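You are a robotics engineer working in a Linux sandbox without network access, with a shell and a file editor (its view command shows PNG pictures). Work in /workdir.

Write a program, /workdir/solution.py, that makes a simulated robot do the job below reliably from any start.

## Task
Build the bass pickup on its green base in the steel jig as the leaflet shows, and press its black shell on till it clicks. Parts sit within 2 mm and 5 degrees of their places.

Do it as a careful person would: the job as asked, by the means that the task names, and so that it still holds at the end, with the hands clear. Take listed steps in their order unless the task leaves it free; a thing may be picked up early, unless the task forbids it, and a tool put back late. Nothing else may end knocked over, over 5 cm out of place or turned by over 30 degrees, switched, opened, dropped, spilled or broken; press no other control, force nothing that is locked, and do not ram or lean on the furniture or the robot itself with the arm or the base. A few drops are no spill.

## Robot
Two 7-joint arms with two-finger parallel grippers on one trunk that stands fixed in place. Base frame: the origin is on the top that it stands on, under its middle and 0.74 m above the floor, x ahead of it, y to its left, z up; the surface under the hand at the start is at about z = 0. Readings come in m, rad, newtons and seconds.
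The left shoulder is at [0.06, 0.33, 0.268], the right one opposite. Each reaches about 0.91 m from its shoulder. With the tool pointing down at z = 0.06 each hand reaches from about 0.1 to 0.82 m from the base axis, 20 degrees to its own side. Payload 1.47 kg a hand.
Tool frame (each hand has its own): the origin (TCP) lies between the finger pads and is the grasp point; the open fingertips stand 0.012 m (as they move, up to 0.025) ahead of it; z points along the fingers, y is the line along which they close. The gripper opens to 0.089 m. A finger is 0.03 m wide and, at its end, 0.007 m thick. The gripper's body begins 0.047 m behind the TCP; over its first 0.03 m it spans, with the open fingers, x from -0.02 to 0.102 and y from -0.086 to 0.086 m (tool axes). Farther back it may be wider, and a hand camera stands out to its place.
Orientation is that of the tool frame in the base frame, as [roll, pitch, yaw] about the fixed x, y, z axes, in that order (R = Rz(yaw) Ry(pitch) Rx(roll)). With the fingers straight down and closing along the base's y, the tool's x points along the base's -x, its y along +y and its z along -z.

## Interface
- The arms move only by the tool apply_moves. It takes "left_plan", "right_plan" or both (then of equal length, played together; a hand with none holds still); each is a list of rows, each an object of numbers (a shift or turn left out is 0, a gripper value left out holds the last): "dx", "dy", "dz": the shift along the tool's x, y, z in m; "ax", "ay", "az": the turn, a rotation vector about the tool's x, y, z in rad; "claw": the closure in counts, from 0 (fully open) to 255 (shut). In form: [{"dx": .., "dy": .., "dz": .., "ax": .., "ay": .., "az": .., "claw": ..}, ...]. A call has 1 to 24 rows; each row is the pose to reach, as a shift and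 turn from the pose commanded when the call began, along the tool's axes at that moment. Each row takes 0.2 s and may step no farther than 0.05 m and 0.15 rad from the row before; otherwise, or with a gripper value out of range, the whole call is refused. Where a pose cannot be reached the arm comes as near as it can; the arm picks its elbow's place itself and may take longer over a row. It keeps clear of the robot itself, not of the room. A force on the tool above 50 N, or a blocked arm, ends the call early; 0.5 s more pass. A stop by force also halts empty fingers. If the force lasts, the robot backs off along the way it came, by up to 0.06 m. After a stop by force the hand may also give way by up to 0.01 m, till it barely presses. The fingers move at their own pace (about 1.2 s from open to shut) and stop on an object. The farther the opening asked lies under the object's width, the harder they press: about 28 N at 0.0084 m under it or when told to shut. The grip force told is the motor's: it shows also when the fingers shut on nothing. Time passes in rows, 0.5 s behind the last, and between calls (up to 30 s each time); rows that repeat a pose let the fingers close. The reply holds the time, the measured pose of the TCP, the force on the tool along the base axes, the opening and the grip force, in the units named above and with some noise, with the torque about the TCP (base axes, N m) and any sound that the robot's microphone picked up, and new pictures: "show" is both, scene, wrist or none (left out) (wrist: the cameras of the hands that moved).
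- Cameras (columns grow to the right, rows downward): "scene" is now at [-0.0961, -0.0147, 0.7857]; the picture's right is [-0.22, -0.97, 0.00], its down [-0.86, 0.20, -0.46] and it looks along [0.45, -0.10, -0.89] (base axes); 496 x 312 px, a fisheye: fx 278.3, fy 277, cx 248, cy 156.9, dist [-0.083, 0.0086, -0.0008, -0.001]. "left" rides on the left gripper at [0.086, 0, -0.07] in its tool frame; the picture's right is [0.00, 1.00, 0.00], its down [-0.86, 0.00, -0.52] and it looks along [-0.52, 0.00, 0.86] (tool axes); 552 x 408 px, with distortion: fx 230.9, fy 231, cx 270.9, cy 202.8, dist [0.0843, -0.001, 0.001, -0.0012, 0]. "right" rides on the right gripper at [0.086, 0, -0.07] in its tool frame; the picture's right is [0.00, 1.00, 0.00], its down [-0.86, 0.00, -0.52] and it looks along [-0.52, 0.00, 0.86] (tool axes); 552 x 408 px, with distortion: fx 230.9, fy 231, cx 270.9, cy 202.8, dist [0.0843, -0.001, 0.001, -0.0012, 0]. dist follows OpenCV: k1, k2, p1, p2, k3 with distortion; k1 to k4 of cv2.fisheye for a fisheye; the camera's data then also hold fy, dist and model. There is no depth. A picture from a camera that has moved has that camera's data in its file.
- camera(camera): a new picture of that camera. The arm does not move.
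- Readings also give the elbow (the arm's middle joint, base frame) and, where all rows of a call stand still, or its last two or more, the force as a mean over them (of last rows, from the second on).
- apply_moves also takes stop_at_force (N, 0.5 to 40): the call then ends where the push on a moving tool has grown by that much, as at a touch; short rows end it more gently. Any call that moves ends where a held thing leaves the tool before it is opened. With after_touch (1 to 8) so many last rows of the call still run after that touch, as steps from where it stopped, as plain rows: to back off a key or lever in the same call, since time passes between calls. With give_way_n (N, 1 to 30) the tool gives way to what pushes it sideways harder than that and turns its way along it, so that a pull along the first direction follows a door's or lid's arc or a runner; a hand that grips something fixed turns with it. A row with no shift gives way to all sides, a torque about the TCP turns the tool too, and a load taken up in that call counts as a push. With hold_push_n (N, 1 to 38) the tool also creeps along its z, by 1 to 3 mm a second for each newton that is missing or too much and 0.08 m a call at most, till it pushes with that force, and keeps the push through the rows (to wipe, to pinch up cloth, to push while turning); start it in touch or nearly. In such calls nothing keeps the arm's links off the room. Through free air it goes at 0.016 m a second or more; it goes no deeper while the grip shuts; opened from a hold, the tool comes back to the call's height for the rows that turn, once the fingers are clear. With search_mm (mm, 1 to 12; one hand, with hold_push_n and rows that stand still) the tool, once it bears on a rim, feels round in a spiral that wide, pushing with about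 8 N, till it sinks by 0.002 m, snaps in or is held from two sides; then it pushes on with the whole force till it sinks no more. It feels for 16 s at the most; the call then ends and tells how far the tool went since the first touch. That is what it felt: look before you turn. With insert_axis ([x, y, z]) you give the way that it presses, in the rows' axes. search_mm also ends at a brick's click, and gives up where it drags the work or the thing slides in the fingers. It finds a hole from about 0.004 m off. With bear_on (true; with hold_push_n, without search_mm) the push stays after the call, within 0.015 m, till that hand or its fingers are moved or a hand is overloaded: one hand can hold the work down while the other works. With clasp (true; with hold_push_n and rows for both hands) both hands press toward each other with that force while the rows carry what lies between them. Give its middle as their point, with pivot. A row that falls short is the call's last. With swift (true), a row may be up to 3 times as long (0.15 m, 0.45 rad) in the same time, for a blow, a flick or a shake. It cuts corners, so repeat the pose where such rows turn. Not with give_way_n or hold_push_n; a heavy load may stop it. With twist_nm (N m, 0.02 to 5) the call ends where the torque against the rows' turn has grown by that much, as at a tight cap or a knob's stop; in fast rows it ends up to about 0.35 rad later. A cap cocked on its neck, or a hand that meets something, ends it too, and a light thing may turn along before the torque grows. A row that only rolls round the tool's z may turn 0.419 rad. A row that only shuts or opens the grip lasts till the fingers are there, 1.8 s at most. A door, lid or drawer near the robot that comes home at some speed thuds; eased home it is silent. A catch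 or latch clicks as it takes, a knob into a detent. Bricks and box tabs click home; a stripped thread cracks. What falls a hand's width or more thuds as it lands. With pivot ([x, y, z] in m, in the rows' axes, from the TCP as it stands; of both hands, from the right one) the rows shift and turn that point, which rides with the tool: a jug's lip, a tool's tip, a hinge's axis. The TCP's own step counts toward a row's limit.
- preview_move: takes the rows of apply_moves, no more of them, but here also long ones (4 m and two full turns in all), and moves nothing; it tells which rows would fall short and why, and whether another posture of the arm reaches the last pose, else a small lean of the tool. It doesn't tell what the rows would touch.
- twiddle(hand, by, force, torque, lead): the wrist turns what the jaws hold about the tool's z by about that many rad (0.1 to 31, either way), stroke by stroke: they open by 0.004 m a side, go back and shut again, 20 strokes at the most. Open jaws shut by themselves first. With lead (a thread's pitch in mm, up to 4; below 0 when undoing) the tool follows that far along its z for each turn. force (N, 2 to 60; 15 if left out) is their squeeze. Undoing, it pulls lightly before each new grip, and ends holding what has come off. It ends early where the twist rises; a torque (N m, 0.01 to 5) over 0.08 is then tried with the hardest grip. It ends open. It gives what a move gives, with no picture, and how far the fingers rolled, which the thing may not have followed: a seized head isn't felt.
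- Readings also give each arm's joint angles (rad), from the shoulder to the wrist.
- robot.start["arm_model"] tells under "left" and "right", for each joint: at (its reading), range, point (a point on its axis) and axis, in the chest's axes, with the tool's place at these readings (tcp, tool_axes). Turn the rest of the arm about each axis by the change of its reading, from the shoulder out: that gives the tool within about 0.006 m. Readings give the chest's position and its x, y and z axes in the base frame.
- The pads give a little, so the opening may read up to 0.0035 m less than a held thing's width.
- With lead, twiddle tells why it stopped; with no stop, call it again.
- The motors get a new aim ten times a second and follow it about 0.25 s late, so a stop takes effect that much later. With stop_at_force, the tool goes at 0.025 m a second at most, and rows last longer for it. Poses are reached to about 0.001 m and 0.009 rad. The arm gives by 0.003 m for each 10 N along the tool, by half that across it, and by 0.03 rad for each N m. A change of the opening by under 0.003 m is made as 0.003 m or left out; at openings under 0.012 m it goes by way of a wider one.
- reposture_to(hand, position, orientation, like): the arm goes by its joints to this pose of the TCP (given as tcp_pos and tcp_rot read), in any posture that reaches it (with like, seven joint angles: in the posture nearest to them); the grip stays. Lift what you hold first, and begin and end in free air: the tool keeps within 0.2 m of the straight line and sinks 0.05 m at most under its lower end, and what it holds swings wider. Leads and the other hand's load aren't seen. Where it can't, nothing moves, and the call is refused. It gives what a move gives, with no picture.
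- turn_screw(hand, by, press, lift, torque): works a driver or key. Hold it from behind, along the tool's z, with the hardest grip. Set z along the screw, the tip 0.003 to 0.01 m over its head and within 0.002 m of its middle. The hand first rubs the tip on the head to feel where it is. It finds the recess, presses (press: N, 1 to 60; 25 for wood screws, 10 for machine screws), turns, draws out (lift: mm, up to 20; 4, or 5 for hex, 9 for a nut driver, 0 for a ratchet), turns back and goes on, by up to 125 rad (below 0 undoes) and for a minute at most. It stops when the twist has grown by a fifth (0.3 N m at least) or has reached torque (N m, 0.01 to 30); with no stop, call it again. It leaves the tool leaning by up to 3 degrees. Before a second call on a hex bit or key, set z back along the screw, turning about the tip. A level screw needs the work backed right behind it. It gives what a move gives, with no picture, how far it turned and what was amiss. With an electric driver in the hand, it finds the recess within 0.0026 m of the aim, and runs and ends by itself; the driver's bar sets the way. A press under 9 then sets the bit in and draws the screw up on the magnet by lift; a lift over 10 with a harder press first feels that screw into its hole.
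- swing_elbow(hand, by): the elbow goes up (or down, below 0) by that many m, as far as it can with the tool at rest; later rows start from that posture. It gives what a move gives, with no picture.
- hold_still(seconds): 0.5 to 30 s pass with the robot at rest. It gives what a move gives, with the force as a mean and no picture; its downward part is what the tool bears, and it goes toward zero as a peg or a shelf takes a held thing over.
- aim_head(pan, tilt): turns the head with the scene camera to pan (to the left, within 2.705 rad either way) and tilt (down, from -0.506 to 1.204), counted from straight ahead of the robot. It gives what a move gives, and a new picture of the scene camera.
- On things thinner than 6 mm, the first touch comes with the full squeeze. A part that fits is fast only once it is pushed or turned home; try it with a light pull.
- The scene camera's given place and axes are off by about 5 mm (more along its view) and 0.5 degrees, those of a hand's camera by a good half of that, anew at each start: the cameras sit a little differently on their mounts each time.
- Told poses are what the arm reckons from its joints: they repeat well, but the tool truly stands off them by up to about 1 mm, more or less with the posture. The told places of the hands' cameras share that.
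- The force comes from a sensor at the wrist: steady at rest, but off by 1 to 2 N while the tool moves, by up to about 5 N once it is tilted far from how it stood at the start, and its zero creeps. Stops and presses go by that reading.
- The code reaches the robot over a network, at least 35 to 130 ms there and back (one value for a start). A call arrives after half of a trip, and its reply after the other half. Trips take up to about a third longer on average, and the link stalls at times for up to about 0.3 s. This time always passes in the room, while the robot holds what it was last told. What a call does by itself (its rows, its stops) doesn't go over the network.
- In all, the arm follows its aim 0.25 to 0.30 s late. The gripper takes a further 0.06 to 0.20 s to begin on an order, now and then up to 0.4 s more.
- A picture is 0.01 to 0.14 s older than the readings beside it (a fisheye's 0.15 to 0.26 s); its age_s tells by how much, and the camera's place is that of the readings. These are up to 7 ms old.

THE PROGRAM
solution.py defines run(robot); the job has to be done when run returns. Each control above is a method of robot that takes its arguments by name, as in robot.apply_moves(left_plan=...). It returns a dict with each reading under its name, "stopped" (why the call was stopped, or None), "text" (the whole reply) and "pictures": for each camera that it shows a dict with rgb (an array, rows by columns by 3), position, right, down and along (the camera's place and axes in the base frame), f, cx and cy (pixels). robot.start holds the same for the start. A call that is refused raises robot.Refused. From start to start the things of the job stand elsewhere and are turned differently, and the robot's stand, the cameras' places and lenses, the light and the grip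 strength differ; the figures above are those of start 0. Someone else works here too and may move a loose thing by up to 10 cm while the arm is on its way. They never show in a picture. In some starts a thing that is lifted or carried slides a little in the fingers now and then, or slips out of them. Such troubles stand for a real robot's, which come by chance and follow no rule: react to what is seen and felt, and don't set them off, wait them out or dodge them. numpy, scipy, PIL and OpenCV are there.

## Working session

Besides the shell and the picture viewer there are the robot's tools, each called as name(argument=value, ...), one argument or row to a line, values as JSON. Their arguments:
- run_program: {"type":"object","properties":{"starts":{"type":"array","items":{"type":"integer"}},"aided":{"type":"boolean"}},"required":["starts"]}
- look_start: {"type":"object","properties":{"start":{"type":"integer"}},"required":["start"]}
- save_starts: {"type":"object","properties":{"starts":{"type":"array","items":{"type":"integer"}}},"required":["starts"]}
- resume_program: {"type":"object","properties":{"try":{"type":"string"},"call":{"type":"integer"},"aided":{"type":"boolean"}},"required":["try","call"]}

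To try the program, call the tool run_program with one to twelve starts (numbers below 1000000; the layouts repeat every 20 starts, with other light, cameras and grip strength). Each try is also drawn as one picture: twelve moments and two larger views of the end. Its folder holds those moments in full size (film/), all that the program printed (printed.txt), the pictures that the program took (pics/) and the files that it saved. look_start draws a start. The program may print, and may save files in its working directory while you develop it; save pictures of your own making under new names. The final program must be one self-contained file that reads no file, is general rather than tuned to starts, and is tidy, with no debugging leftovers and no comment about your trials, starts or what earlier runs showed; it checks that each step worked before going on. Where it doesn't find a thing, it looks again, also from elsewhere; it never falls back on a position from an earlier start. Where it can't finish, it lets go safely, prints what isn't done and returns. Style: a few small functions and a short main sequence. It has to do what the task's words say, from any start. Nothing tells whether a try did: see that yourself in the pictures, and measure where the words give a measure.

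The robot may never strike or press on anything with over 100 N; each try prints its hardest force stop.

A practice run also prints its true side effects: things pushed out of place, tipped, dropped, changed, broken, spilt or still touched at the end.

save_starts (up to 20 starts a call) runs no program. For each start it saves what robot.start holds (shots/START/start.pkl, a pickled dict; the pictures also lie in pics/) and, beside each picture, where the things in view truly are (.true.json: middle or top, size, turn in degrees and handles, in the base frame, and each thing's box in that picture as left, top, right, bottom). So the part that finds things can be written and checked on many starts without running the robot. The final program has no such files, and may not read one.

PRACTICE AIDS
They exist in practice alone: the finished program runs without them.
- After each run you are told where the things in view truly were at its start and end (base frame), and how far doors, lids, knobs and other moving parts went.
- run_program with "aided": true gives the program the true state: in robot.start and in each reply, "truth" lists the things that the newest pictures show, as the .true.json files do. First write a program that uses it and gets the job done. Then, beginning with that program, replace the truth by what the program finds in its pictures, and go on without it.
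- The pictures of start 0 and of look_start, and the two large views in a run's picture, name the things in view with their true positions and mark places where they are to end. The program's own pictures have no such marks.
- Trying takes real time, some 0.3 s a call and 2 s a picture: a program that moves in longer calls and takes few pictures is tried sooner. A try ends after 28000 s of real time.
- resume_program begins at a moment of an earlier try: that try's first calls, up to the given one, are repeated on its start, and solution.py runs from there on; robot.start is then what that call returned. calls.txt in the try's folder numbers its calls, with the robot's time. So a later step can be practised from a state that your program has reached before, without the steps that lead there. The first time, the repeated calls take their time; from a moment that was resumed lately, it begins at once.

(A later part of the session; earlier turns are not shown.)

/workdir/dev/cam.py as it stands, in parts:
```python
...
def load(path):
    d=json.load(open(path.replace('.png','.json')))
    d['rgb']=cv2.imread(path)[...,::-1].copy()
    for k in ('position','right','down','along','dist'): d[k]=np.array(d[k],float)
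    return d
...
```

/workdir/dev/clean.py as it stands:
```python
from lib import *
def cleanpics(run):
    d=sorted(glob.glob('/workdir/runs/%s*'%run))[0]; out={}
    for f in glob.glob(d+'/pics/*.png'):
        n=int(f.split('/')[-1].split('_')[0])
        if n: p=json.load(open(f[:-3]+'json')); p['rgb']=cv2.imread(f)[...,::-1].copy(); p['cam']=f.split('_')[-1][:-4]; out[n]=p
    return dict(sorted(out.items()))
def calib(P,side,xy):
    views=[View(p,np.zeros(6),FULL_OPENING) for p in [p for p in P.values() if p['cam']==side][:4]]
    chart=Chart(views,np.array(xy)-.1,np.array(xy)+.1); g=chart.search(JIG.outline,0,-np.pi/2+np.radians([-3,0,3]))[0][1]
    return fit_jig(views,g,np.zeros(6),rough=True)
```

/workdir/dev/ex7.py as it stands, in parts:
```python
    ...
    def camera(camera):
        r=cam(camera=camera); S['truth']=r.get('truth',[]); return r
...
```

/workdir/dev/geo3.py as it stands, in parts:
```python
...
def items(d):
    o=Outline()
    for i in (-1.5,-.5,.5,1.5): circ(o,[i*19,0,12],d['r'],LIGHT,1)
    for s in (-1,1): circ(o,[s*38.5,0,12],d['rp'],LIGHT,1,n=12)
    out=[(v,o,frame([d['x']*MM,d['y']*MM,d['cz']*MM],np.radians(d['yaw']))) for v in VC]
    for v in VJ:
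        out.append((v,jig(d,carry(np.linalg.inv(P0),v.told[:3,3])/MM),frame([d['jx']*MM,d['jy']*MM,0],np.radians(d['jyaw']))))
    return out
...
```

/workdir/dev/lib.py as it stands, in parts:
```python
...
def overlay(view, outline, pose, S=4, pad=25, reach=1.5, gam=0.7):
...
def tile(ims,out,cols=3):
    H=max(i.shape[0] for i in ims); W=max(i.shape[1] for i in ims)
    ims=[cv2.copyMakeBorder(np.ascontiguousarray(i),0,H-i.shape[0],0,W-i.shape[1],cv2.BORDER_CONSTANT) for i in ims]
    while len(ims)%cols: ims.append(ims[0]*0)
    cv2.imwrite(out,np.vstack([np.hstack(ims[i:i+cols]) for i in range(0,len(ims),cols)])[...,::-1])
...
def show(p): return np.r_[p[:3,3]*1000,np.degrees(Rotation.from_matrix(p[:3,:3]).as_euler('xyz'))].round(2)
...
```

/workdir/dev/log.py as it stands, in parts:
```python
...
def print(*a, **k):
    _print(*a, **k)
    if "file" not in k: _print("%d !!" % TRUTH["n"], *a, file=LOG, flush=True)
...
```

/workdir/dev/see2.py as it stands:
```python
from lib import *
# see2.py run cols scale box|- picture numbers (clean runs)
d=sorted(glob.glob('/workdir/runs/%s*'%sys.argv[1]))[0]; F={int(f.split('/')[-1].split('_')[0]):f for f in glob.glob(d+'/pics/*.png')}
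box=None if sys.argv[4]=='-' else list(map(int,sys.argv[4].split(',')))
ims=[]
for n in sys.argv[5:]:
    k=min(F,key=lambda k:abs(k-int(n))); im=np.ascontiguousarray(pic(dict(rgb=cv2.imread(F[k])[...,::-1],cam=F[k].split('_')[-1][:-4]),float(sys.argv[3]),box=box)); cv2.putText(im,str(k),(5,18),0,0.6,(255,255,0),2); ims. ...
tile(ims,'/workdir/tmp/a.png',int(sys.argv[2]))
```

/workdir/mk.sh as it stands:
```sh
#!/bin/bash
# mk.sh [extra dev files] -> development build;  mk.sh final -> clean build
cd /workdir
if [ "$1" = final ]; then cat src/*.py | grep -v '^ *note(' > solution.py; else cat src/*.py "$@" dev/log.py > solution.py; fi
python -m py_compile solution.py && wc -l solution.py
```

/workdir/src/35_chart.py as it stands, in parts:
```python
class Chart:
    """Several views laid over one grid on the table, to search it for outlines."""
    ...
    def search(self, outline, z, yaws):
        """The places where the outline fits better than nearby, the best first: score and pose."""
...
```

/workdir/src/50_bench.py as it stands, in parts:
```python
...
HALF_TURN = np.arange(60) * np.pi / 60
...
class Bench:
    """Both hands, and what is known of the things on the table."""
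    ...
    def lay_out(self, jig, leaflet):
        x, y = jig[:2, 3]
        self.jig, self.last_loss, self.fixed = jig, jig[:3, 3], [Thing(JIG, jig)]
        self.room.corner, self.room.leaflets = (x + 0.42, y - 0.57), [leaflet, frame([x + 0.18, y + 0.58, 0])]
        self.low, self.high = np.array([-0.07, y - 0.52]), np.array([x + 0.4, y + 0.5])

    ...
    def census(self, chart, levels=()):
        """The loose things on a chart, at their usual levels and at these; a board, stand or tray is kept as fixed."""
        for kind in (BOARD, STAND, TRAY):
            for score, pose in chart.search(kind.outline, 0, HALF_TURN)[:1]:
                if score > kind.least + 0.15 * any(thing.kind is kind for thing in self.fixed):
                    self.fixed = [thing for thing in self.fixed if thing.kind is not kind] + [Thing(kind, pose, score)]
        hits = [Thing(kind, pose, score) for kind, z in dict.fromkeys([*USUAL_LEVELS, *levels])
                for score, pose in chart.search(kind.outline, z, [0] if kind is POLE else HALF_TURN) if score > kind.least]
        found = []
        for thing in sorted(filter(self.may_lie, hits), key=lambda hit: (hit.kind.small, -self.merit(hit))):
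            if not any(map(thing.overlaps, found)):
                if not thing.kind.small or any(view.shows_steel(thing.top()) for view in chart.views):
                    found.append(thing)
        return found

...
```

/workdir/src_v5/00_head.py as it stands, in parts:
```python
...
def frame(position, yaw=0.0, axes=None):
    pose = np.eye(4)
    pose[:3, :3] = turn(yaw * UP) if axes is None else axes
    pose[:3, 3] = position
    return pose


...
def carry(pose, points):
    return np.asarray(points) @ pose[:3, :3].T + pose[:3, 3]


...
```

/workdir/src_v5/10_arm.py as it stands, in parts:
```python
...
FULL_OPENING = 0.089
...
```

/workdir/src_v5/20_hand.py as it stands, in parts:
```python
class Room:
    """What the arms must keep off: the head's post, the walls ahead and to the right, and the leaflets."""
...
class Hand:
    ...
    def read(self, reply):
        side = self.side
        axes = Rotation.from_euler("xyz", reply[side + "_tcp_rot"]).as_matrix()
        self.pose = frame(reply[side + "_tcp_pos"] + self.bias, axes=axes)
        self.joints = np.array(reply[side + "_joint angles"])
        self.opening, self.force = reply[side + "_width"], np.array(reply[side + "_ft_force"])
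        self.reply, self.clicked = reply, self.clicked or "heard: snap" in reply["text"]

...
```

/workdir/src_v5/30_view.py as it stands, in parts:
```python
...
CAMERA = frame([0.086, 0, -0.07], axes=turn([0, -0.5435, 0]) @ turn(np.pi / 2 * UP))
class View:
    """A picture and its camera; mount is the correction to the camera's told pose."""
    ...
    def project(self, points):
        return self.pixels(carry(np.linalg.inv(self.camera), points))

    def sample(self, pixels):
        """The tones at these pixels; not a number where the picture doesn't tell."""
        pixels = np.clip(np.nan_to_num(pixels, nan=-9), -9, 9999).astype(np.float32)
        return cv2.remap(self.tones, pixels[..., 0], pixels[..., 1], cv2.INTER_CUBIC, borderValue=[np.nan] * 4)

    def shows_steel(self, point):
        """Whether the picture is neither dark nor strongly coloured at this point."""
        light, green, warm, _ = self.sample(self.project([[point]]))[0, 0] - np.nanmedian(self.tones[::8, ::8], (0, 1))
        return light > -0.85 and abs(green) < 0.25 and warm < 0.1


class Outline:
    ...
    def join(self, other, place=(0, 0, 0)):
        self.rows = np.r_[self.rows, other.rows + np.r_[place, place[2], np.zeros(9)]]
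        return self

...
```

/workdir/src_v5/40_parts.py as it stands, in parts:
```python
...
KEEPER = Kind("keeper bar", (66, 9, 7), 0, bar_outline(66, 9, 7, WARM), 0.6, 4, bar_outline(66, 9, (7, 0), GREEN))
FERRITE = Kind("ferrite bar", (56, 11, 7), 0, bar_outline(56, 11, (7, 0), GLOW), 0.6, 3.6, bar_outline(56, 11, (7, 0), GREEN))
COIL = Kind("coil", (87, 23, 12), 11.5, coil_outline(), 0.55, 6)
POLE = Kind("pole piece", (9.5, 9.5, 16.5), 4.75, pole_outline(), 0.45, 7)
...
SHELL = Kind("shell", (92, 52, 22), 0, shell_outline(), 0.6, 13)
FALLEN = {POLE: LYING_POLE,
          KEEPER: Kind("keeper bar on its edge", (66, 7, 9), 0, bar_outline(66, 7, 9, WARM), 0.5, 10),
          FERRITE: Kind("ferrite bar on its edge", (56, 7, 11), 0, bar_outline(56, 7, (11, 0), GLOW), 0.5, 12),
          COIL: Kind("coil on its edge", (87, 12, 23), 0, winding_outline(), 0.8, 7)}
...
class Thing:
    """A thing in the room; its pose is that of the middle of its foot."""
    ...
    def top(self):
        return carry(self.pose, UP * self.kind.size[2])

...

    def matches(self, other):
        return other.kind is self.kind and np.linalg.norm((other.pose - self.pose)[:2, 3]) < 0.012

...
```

View /workdir/tmp/a.png

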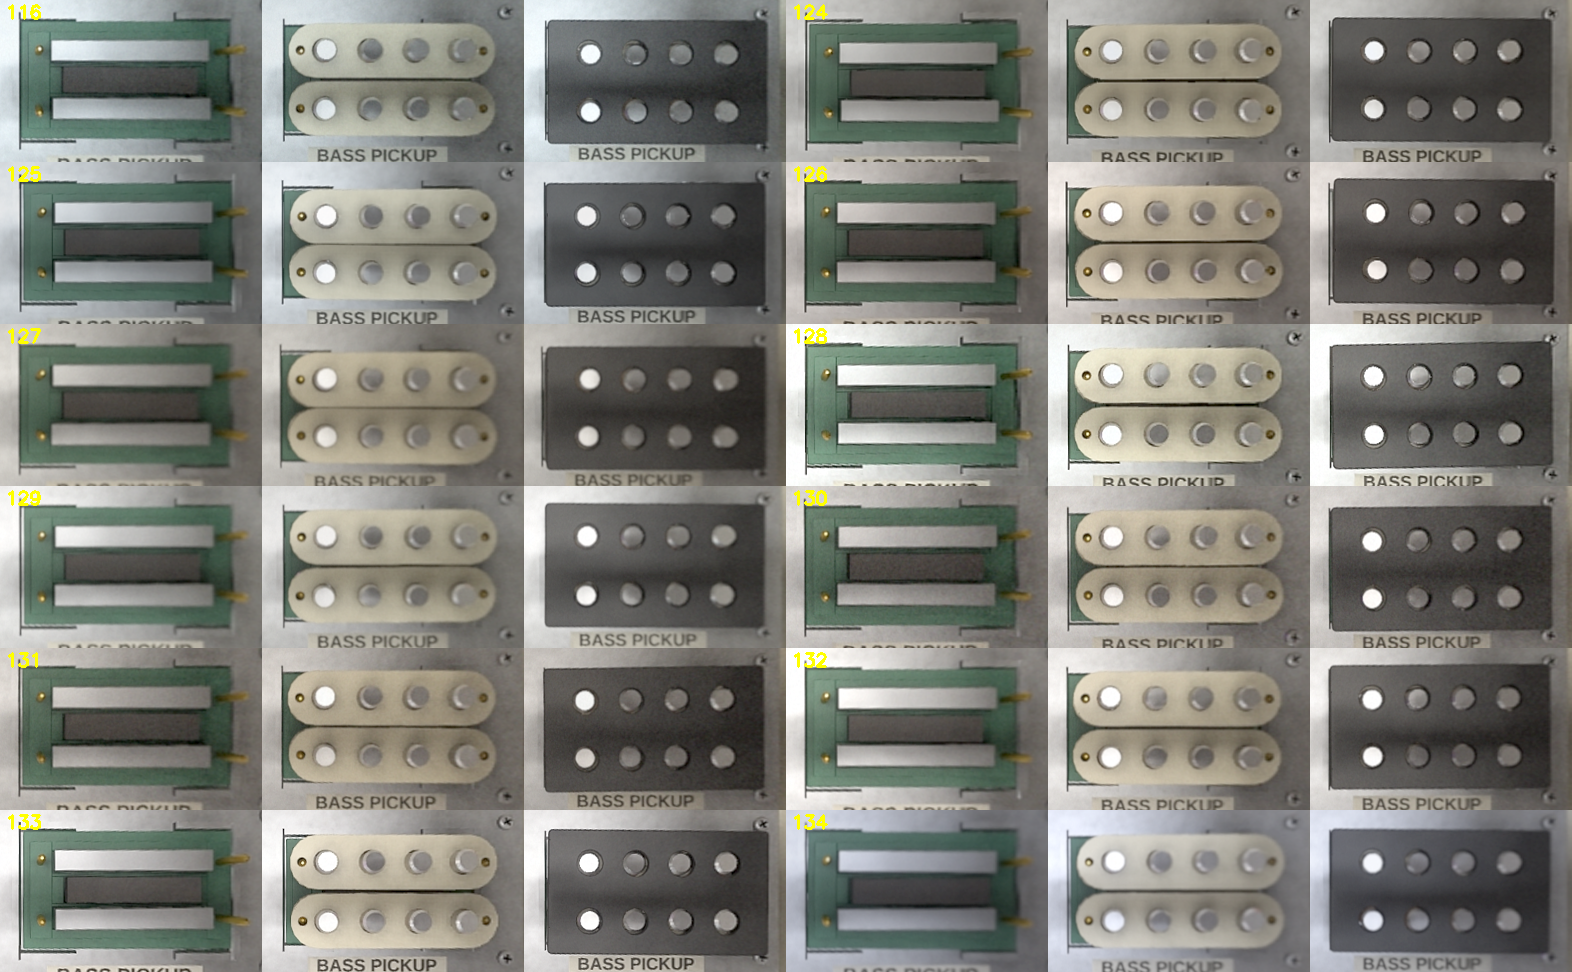

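View /workdir/tmp/b.png

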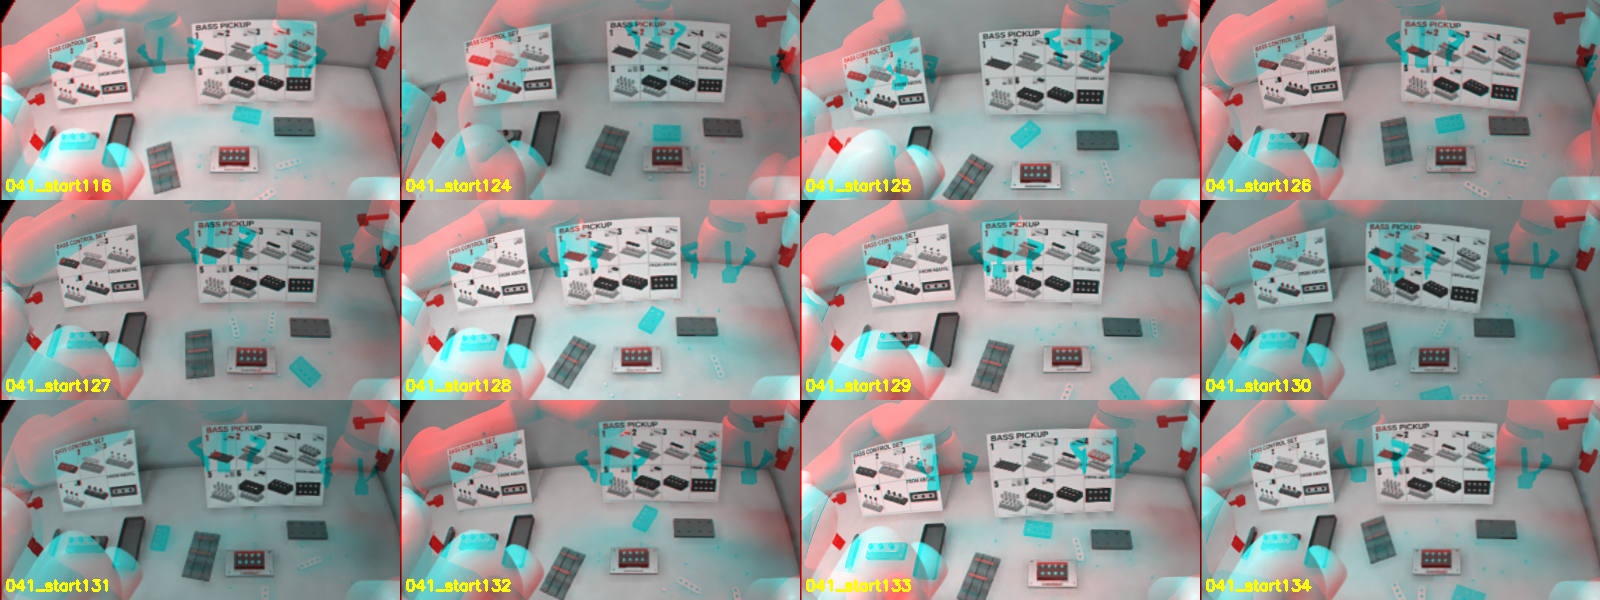

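```bash
cd /workdir/dev && cat > tshell.py <<'E'
from clean import *
import os
ims=[]
for run,bd in (('041_start116',(0.265,0.275)),('041_start131',(0.322,0.145))):
    P=cleanpics(run); V=[View(p).told@np.linalg.inv(CAMERA) for p in P.values() if p['cam']=='right'][:4]
    C={s:calib(P,s,V[3][:2,3])[2] for s in ('left','right')}
    out=[]
    for n,p in P.items():
        if p['cam']=='scene' or p['position'][2]<0.14: continue
        v=View(p,C[p['cam']],FULL_OPENING); u=v.project(np.r_[bd,0])
        if not (0<u[0]<552 and 0<u[1]<408) or np.hypot(*(v.camera[:2,3]-bd))>0.25: continue
        h=Chart([v],np.array(bd)-.1,np.array(bd)+.1).search(SHELL.outline,0,HALF_TURN)[:1]
        if h and h[0][0]>0.52:
            s,q=h[0]; t=Thing(SHELL,q); pts=carry(q,np.array(list(itertools.product(np.linspace(-.4,.4,7),(-.4,0,.4),[1])))*SHELL.size)
            tone=np.nanmedian(v.sample(v.project(pts[None]))[0],0)-np.nanmedian(v.tones[::8,::8],(0,1))
            print(run,n,round(float(s),2),show(q)[[0,1,5]],tone.round(2))
            if s>0.58: ims.append(cv2.resize(overlay(v,SHELL.outline,q,S=2,pad=40),(380,380)))
tile(ims[:8],'/workdir/tmp/a.png',4)
E
python tshell.py
```

```text
041_start116 109 0.63 [297. 265.  18.] [-0.57 -0.14  0.39  0.22]
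041_start116 146 0.74 [237. 244.  18.] [-0.69 -0.15  0.4   0.22]
041_start116 581 0.68 [307.5 268.   18. ] [-0.53 -0.14  0.43  0.32]
041_start116 645 0.64 [286.5 293.5  18. ] [-0.64 -0.14  0.42  0.24]
041_start116 648 0.53 [292.5 296.5  18. ] [-0.32 -0.13  0.38  0.26]
041_start131 56 0.59 [271.5 147.  171. ] [-0.79 -0.17  0.44  0.26]
041_start131 58 0.6 [324. 162. 171.] [-0.54 -0.18  0.46  0.31]
041_start131 61 0.65 [319.5 156.  171. ] [-0.42 -0.16  0.38  0.25]
041_start131 143 0.72 [352.5 120.  171. ] [-0.5  -0.19  0.41  0.32]
041_start131 222 0.6 [277.5 132.  171. ] [-0.51 -0.17  0.42  0.33]
041_start131 530 0.55 [291. 126. 168.] [-0.73 -0.18  0.43  0.28]
041_start131 543 0.54 [291.  124.5 168. ] [-0.67 -0.19  0.43  0.29]
041_start131 578 0.54 [291. 126. 168.] [-0.68 -0.18  0.45  0.29]
041_start131 610 0.54 [291. 126. 168.] [-0.72 -0.19  0.44  0.3 ]
041_start131 644 0.54 [291. 126. 168.] [-0.72 -0.2   0.45  0.31]
041_start131 679 0.55 [291. 126. 168.] [-0.7  -0.19  0.45  0.3 ]
041_start131 727 0.56 [291. 126. 168.] [-0.72 -0.19  0.44  0.3 ]
041_start131 759 0.55 [291.  127.5 168. ] [-0.72 -0.19  0.45  0.29]
041_start131 791 0.53 [291. 126. 168.] [-0.72 -0.19  0.44  0.3 ]
041_start131 824 0.54 [291. 126. 168.] [-0.72 -0.19  0.43  0.31]
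041_start131 857 0.54 [291. 126. 168.] [-0.69 -0.19  0.45  0.29]
041_start131 895 0.55 [291. 126. 168.] [-0.72 -0.19  0.44  0.31]
041_start131 904 0.54 [306. 168. 171.] [-0.54 -0.18  0.49  0.34]
041_start131 906 0.57 [345.  160.5 171. ] [-0.72 -0.18  0.47  0.31]
041_start131 908 0.73 [297. 168. 171.] [-0.73 -0.18  0.49  0.33]
041_start131 910 0.61 [352.5 150.  171. ] [-0.69 -0.18  0.45  0.28]
041_start131 914 0.57 [358.5 150.  171. ] [-0.59 -0.19  0.42  0.31]
041_start131 916 0.57 [292.5 162.  171. ] [-0.51 -0.17  0.41  0.29]
041_start131 919 0.61 [306.  166.5 171. ] [-0.62 -0.18  0.49  0.32]
041_start131 946 0.55 [291. 126. 168.] [-0.73 -0.18  0.45  0.28]
```

View /workdir/tmp/a.png

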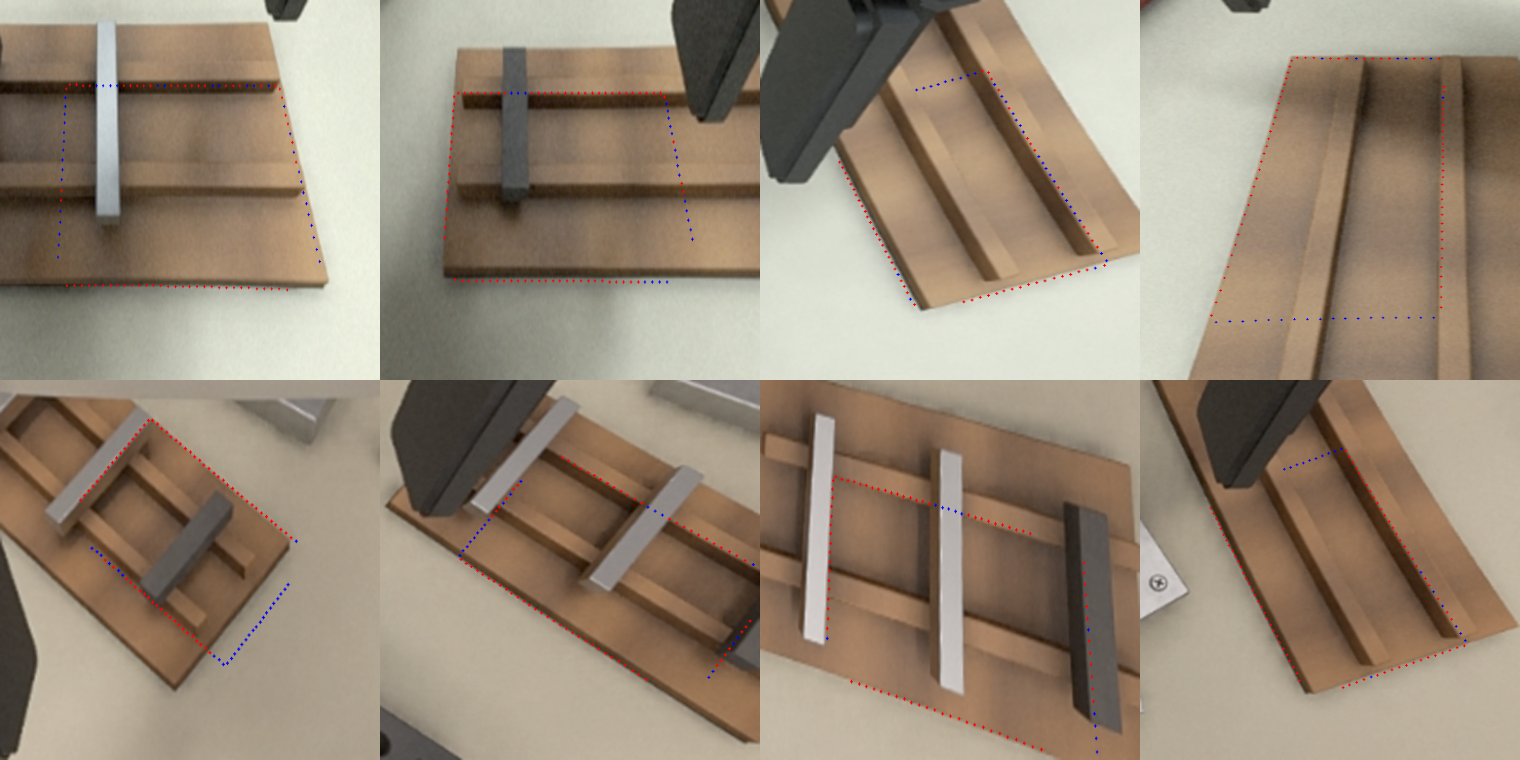

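```bash
cd /workdir/dev && cat > tgrey.py <<'E'
from clean import *
import os
K={'keeper':KEEPER,'ferrite':FERRITE,'coil':COIL,'pole':POLE,'shell':SHELL}
rows=[]
grid=np.array(list(itertools.product((-.2,0,.2),(-.2,0,.2),[1])))
for d in sorted(glob.glob('/workdir/runs/04[01]_start*'))[int(sys.argv[1])::2]:
    run=os.path.basename(d); P=cleanpics(run); V=[View(p).told@np.linalg.inv(CAMERA) for p in P.values() if p['cam']=='right'][:4]
    cal={s:calib(P,s,V[3][:2,3]) for s in ('left','right')}; jig=cal['right'][1]
    first=[p for p in P.values() if p['cam']=='right'][:8]+[p for p in P.values() if p['cam']=='left'][:8]
    views=[View(p,cal[p['cam']][2],FULL_OPENING) for p in first]
    b=Bench.__new__(Bench); b.things=[]; b.room=Room(); b.on_table=lambda s:True; b.lay_out(jig,frame([.7,0,0]))
    things=b.census(Chart(views,b.low,b.high))
    print(run,collections.Counter(t.kind.name[:5] for t in things),[round(float(t.score),2) for t in things if t.kind is SHELL])
    for t in things:
        for v in views:
            dd=v.camera[:3,3]-t.top()
            if np.hypot(*dd[:2])/dd[2]>1.0: continue
            s=v.sample(v.project(carry(t.pose,grid*t.kind.size)[None]))[0]
            if not np.isnan(s).any(): rows.append((t.kind.name,*(np.median(s,0)-np.nanmedian(v.tones[::8,::8],(0,1)))[:3]))
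pickle.dump(rows,open('/workdir/tmp/grey%s.pkl'%sys.argv[1],'wb'))
E
(python tgrey.py 0 > /workdir/tmp/g0.txt & python tgrey.py 1 > /workdir/tmp/g1.txt; wait); cat /workdir/tmp/g0.txt /workdir/tmp/g1.txt | sed 's/Counter//' ; python - <<'E'
import pickle,numpy as np
rows=sum((pickle.load(open('/workdir/tmp/grey%d.pkl'%i,'rb')) for i in (0,1)),[])
for k in sorted({r[0] for r in rows}):
    A=np.array([r[1:] for r in rows if r[0]==k]); print(k,len(A),[np.percentile(A[:,i],[0,2,50,98,100]).round(2).tolist() for i in range(3)])
E
```

```text
040_start112 ({'pole ': 9, 'keepe': 2, 'coil': 2, 'shell': 1, 'ferri': 1, 'lying': 1}) [0.87]
040_start114 ({'pole ': 9, 'coil': 2, 'keepe': 2, 'lying': 2, 'shell': 1, 'ferri': 1}) [0.87]
040_start116 ({'pole ': 9, 'coil': 2, 'keepe': 2, 'lying': 2, 'shell': 1, 'ferri': 1}) [0.88]
040_start118 ({'pole ': 10, 'lying': 3, 'coil': 2, 'keepe': 2, 'shell': 1}) [0.86]
040_start120 ({'pole ': 8, 'coil': 2, 'keepe': 2, 'lying': 2, 'shell': 1, 'ferri': 1}) [0.91]
040_start122 ({'pole ': 8, 'keepe': 2, 'shell': 1, 'ferri': 1, 'coil': 1}) [0.86]
041_start116 ({'pole ': 10, 'coil': 2, 'keepe': 2, 'lying': 2, 'shell': 1, 'ferri': 1}) [0.89]
041_start125 ({'pole ': 8, 'keepe': 2, 'coil': 2, 'shell': 1, 'ferri': 1, 'lying': 1}) [0.86]
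041_start127 ({'pole ': 7, 'keepe': 2, 'coil': 2, 'shell': 1, 'ferri': 1}) [0.87]
041_start129 ({'pole ': 8, 'lying': 3, 'coil': 2, 'keepe': 2, 'shell': 1, 'ferri': 1}) [0.87]
041_start131 ({'pole ': 8, 'lying': 7, 'keepe': 2, 'coil': 2, 'shell': 1, 'ferri': 1}) [0.87]
041_start133 ({'pole ': 9, 'keepe': 2, 'coil': 2, 'shell': 1, 'ferri': 1}) [0.85]
040_start113 ({'pole ': 8, 'keepe': 2, 'coil': 2, 'shell': 1, 'ferri': 1}) [0.83]
040_start115 ({'pole ': 11, 'coil': 2, 'keepe': 2, 'lying': 2, 'shell': 1, 'ferri': 1}) [0.88]
040_start117 ({'pole ': 8, 'keepe': 2, 'coil': 2, 'shell': 1, 'ferri': 1}) [0.88]
040_start119 ({'pole ': 8, 'keepe': 2, 'coil': 2, 'shell': 1, 'ferri': 1, 'lying': 1}) [0.86]
040_start121 ({'pole ': 12, 'lying': 4, 'coil': 2, 'keepe': 2, 'shell': 1, 'ferri': 1}) [0.81]
040_start123 ({'pole ': 12, 'lying': 3, 'coil': 2, 'keepe': 2, 'shell': 1, 'ferri': 1}) [0.88]
041_start124 ({'pole ': 9, 'keepe': 2, 'coil': 2, 'shell': 1, 'ferri': 1}) [0.91]
041_start126 ({'pole ': 9, 'keepe': 2, 'coil': 2, 'shell': 1, 'ferri': 1, 'lying': 1}) [0.88]
041_start128 ({'pole ': 8, 'coil': 2, 'keepe': 2, 'shell': 1, 'ferri': 1}) [0.84]
041_start130 ({'pole ': 8, 'lying': 3, 'coil': 2, 'keepe': 2, 'shell': 1, 'ferri': 1}) [0.87]
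041_start132 ({'pole ': 8, 'lying': 3, 'keepe': 2, 'coil': 2, 'shell': 1, 'ferri': 1}) [0.85]
041_start134 ({'pole ': 4, 'keepe': 2, 'coil': 2, 'shell': 1, 'ferri': 1}) [0.82]
coil 100 [[-0.13, -0.09, 0.19, 0.35, 0.42], [-0.01, -0.0, 0.01, 0.03, 0.04], [-0.04, -0.02, 0.02, 0.06, 0.06]]
ferrite bar 35 [[-1.18, -1.13, -0.86, -0.6, -0.54], [-0.1, -0.1, -0.08, -0.06, -0.05], [-0.11, -0.11, -0.09, -0.07, -0.07]]
keeper bar 68 [[-0.44, -0.39, -0.07, 0.42, 0.47], [-0.11, -0.1, -0.07, -0.05, -0.04], [-0.2, -0.19, -0.16, -0.13, -0.13]]
lying pole piece 43 [[-0.71, -0.63, 0.0, 0.28, 0.28], [-0.13, -0.08, 0.0, 0.18, 0.2], [-0.18, -0.16, -0.03, 0.11, 0.42]]
pole piece 550 [[-0.69, -0.49, -0.0, 0.64, 0.71], [-0.13, -0.1, -0.07, 0.01, 0.2], [-0.3, -0.24, -0.13, -0.05, 0.04]]
shell 42 [[-1.22, -1.18, -0.89, -0.58, -0.55], [-0.1, -0.1, -0.08, -0.06, -0.05], [-0.17, -0.17, -0.14, -0.13, -0.12]]
```

```bash
cd /workdir && python - <<'E'
def sub(f,a,b):
    s=open(f).read(); assert s.count(a)==1,(f,a,s.count(a)); open(f,'w').write(s.replace(a,b))
sub('src/30_view.py','''    def shows_steel(self, point):
        """Whether the picture is neither dark nor strongly coloured at this point."""
        light, green, warm, _ = self.sample(self.project([[point]]))[0, 0] - np.nanmedian(self.tones[::8, ::8], (0, 1))
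        return light > -0.85 and abs(green) < 0.25 and warm < 0.1
''','''    def contrast(self, points):
        """How the tones at these points differ from those of the picture as a whole."""
        return np.median(self.sample(self.project([points]))[0], 0) - np.nanmedian(self.tones[::8, ::8], (0, 1))
''')
sub('src/40_parts.py','''    def matches(self, other):
''','''    def has_its_colour(self, view):
        """Whether the view shows its top without strong colour, unless that is copper, and a pole piece's not dark."""
        patch = np.array(list(itertools.product((-.2, 0, .2), (-.2, 0, .2), [1]))) * self.kind.size
        light, green, warm, _ = view.contrast(carry(self.pose, patch))
        plain = abs(green) < 0.25 and (warm < 0.1 and light > -0.85 if self.kind.small else warm < 0.25)
        return plain or self.kind is FALLEN[COIL]

    def matches(self, other):
''')
sub('src/50_bench.py','''            if not any(map(thing.overlaps, found)):
                if not thing.kind.small or any(view.shows_steel(thing.top()) for view in chart.views):
                    found.append(thing)
''','''            if not any(map(thing.overlaps, found)) and any(map(thing.has_its_colour, chart.views)):
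                found.append(thing)
''')
E
grep -n shows_steel src/*.py; ./mk.sh final; cd dev; cat > tcheck.py <<'E'
from clean import *
import os
# single views: what the census finds with and without the colour check
def bench_for(jig):
    b=Bench.__new__(Bench); b.things=[]; b.room=Room(); b.on_table=lambda s:True; b.lay_out(jig,frame([.7,0,0])); return b
old=Thing.has_its_colour
for run in sys.argv[1:]:
    P=cleanpics(run); V=[View(p).told@np.linalg.inv(CAMERA) for p in P.values() if p['cam']=='right'][:4]
    cal={s:calib(P,s,V[3][:2,3]) for s in ('left','right')}; b=bench_for(cal['right'][1])
    first=[p for p in P.values() if p['cam']=='right'][:8]+[p for p in P.values() if p['cam']=='left'][:8]
    b.census(Chart([View(p,cal[p['cam']][2],FULL_OPENING) for p in first],b.low,b.high))
    kept=collections.Counter()
    for n,p in P.items():
        if p['cam']=='scene' or not 0.14<p['position'][2]<0.205 or n<70: continue
        v=View(p,cal[p['cam']][2],FULL_OPENING); c=v.camera; spot=c[:3,3]-c[:3,2]*c[2,3]/c[2,2]
        if np.hypot(*(spot-b.jig[:3,3])[:2])<0.07: continue
        Thing.has_its_colour=lambda t,v: old(t,v) or not t.kind.small
        for t in b.census(Chart([v],spot[:2]-.13,spot[:2]+.13)):
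            if not t.kind.small:
                if old(t,v): kept[t.kind.name]+=1
                else: print(run,n,'dropped',t.kind.name,round(float(t.score),2),show(t.pose)[:3],v.contrast(carry(t.pose,np.array(list(itertools.product((-.2,0,.2),(-.2,0,.2),[1])))*t.kind.size)).round(2))
    print(run,dict(kept))
E
(python tcheck.py 041_start116 041_start127 040_start115 > /workdir/tmp/g0.txt & python tcheck.py 041_start131 040_start112 041_start134 > /workdir/tmp/g1.txt; wait); cat /workdir/tmp/g0.txt /workdir/tmp/g1.txt
```

```text
1501 solution.py
041_start116 109 dropped shell 0.62 [298.5  266.06   0.  ] [-0.67 -0.14  0.38  0.21]
041_start116 645 dropped shell 0.65 [286.92 293.88   0.  ] [-0.7  -0.14  0.4   0.23]
041_start116 {'keeper bar': 3, 'ferrite bar': 3, 'coil': 3, 'shell': 3}
041_start127 531 dropped shell 0.74 [ 251.39 -173.31    0.  ] [nan nan nan nan]
041_start127 {'keeper bar': 3, 'ferrite bar': 3, 'coil': 5, 'shell': 4}
040_start115 {'keeper bar': 3, 'ferrite bar': 3, 'coil': 2, 'shell': 5}
041_start131 906 dropped shell 0.66 [300.87 273.11   0.  ] [nan nan nan nan]
041_start131 908 dropped shell 0.67 [300.29 273.17   0.  ] [nan nan nan nan]
041_start131 908 dropped shell 0.63 [297.29 168.17   0.  ] [-0.73 -0.18  0.49  0.35]
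041_start131 910 dropped shell 0.6 [351.64 151.25   0.  ] [-0.76 -0.18  0.44  0.27]
041_start131 {'keeper bar': 3, 'ferrite bar': 8, 'coil': 15, 'shell': 2}
040_start112 155 dropped shell 0.65 [258.72 281.31   0.  ] [-0.75 -0.16  0.48  0.3 ]
040_start112 686 dropped shell 0.67 [276.03 240.74   0.  ] [-0.31 -0.17  0.41  0.3 ]
040_start112 718 dropped shell 0.76 [280.86 237.97   0.  ] [-0.54 -0.16  0.36  0.27]
040_start112 {'keeper bar': 3, 'ferrite bar': 5, 'coil': 8, 'shell': 6}
041_start134 255 dropped shell 0.67 [339.08 234.53   0.  ] [-0.5  -0.16  0.5   0.37]
041_start134 387 dropped shell 0.67 [168.33 -56.87   0.  ] [nan nan nan nan]
041_start134 607 dropped shell 0.64 [167.59 -54.65   0.  ] [nan nan nan nan]
041_start134 {'keeper bar': 3, 'ferrite bar': 3, 'coil': 4, 'shell': 2}
```

```bash
cd /workdir && python - <<'E'
def sub(f,a,b):
    s=open(f).read(); assert s.count(a)==1,(f,a,s.count(a)); open(f,'w').write(s.replace(a,b))
sub('src/30_view.py','''        """How the tones at these points differ from those of the picture as a whole."""
        return np.median(self.sample(self.project([points]))[0], 0) - np.nanmedian(self.tones[::8, ::8], (0, 1))
''','''        """How the tones at those of these points that are seen differ from the tones of the whole picture."""
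        seen = np.ma.masked_invalid(self.sample(self.project([points]))[0])
        return np.ma.median(seen, 0).filled(np.nan) - np.nanmedian(self.tones[::8, ::8], (0, 1))
''')
E
./mk.sh final; cd dev; (python -W error tcheck.py 041_start127 041_start134 > /workdir/tmp/g0.txt 2>&1 & python tcheck.py 041_start131 > /workdir/tmp/g1.txt 2>&1; wait); grep -v Resource /workdir/tmp/g0.txt | tail -8; cat /workdir/tmp/g1.txt
```

```text
1502 solution.py
    if n: p=json.load(open(f[:-3]+'json')); p['rgb']=cv2.imread(f)[...,::-1].copy(); p['cam']=f.split('_')[-1][:-4]; out[n]=p
Exception ignored in: <_io.FileIO name='/workdir/runs/041_start134/pics/061_left.json' mode='rb' closefd=True>
Traceback (most recent call last):
  File "/workdir/dev/clean.py", line 6, in cleanpics
    if n: p=json.load(open(f[:-3]+'json')); p['rgb']=cv2.imread(f)[...,::-1].copy(); p['cam']=f.split('_')[-1][:-4]; out[n]=p
041_start127 {'keeper bar': 3, 'ferrite bar': 3, 'coil': 5, 'shell': 5}
041_start134 255 dropped shell 0.67 [339.08 234.53   0.  ] [-0.5  -0.16  0.5   0.37]
041_start134 {'keeper bar': 3, 'ferrite bar': 3, 'coil': 4, 'shell': 4}
041_start131 908 dropped shell 0.63 [297.29 168.17   0.  ] [-0.73 -0.18  0.49  0.35]
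041_start131 910 dropped shell 0.6 [351.64 151.25   0.  ] [-0.76 -0.18  0.44  0.27]
041_start131 {'keeper bar': 3, 'ferrite bar': 8, 'coil': 15, 'shell': 4}
```

```bash
cd /workdir/dev && cat > tlist.py <<'E'
from clean import *
P=cleanpics(sys.argv[1]); a,b=map(int,sys.argv[2:4]); out=[]
for n,p in P.items():
    if a<=n<=b and p['cam']!='scene':
        T=View(p).told@np.linalg.inv(CAMERA); out.append('%d%s(%d,%d,%d|%d)'%(n,p['cam'][0],*(T[:3,3]*1000).round(),np.degrees(np.arccos(-T[2,2]))))
print(' '.join(out))
E
python tlist.py 041_start131 70 440
```

```text
/workdir/dev/tlist.py:5: RuntimeWarning: invalid value encountered in arccos
  T=View(p).told@np.linalg.inv(CAMERA); out.append('%d%s(%d,%d,%d|%d)'%(n,p['cam'][0],*(T[:3,3]*1000).round(),np.degrees(np.arccos(-T[2,2]))))
Traceback (most recent call last):
  File "/workdir/dev/tlist.py", line 5, in <module>
    T=View(p).told@np.linalg.inv(CAMERA); out.append('%d%s(%d,%d,%d|%d)'%(n,p['cam'][0],*(T[:3,3]*1000).round(),np.degrees(np.arccos(-T[2,2]))))
                                                     ~~~~~~~~~~~~~~~~~~~^~~~~~~~~~~~~~~~~~~~~~~~~~~~~~~~~~~~~~~~~~~~~~~~~~~~~~~~~~~~~~~~~~~~~~~
ValueError: cannot convert float NaN to integer
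```

```bash
cd /workdir/dev && sed -i 's/np.arccos(-T\[2,2\])/np.arccos(min(1,-T[2,2]))/' tlist.py && python tlist.py 041_start131 70 440
```

```text
71r(293,30,80|0) 77l(369,94,80|0) 83l(377,136,64|0) 86l(376,135,42|0) 91l(278,-11,78|0) 93l(279,-11,48|0) 102r(291,-50,80|0) 104r(282,-10,80|0) 106r(292,30,80|0) 115r(316,105,80|0) 120r(323,145,64|0) 124r(324,145,43|0) 131r(291,-50,80|0) 134r(282,-10,80|0) 136r(291,29,80|0) 143l(273,19,105|20) 146l(369,29,80|0) 151l(363,12,51|0) 154l(362,11,30|0) 165l(424,-22,80|0) 176l(414,-46,43|68) 179l(416,-45,23|68) 191l(199,101,81|0) 197l(158,110,50|0) 200l(158,109,28|0) 209r(291,-49,79|0) 211r(282,-10,80|0) 213r(292,30,80|0) 220l(196,109,105|19) 222l(180,81,80|0) 227l(158,109,50|0) 230l(158,108,29|0) 240l(192,165,80|0) 246l(173,149,42|68) 249l(174,150,28|68) 255r(292,-50,81|0) 257r(282,-10,81|0) 260r(292,30,80|0) 265l(154,116,105|20) 268l(186,108,80|0) 273l(162,139,50|0) 276l(161,140,29|0) 286l(414,-43,80|0) 294l(411,-70,42|68) 298l(411,-69,22|68) 313l(179,-160,80|0) 318l(215,-138,49|0) 321l(215,-138,28|0) 329r(291,-49,80|0) 331r(282,-10,80|0) 334r(292,30,80|0) 336r(214,-100,105|19) 338r(233,-154,80|0) 343r(245,-168,50|0) 346r(245,-168,29|0) 368r(120,124,79|0) 384r(160,115,46|0) 387r(159,114,25|0) 397r(145,124,80|0) 407r(185,114,46|0) 410r(185,115,25|0) 421r(250,-144,80|0) 428r(225,-136,43|68) 431r(225,-137,22|68)
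```

```bash
cd /workdir/dev && python see2.py 041_start131 6 0.75 100,0,452,300 124 143 151 154 176 179 197 200 220 227 230 246 249 265 273 276 294 298 318 321 336 346 387 410
```

```text
(no output)
```

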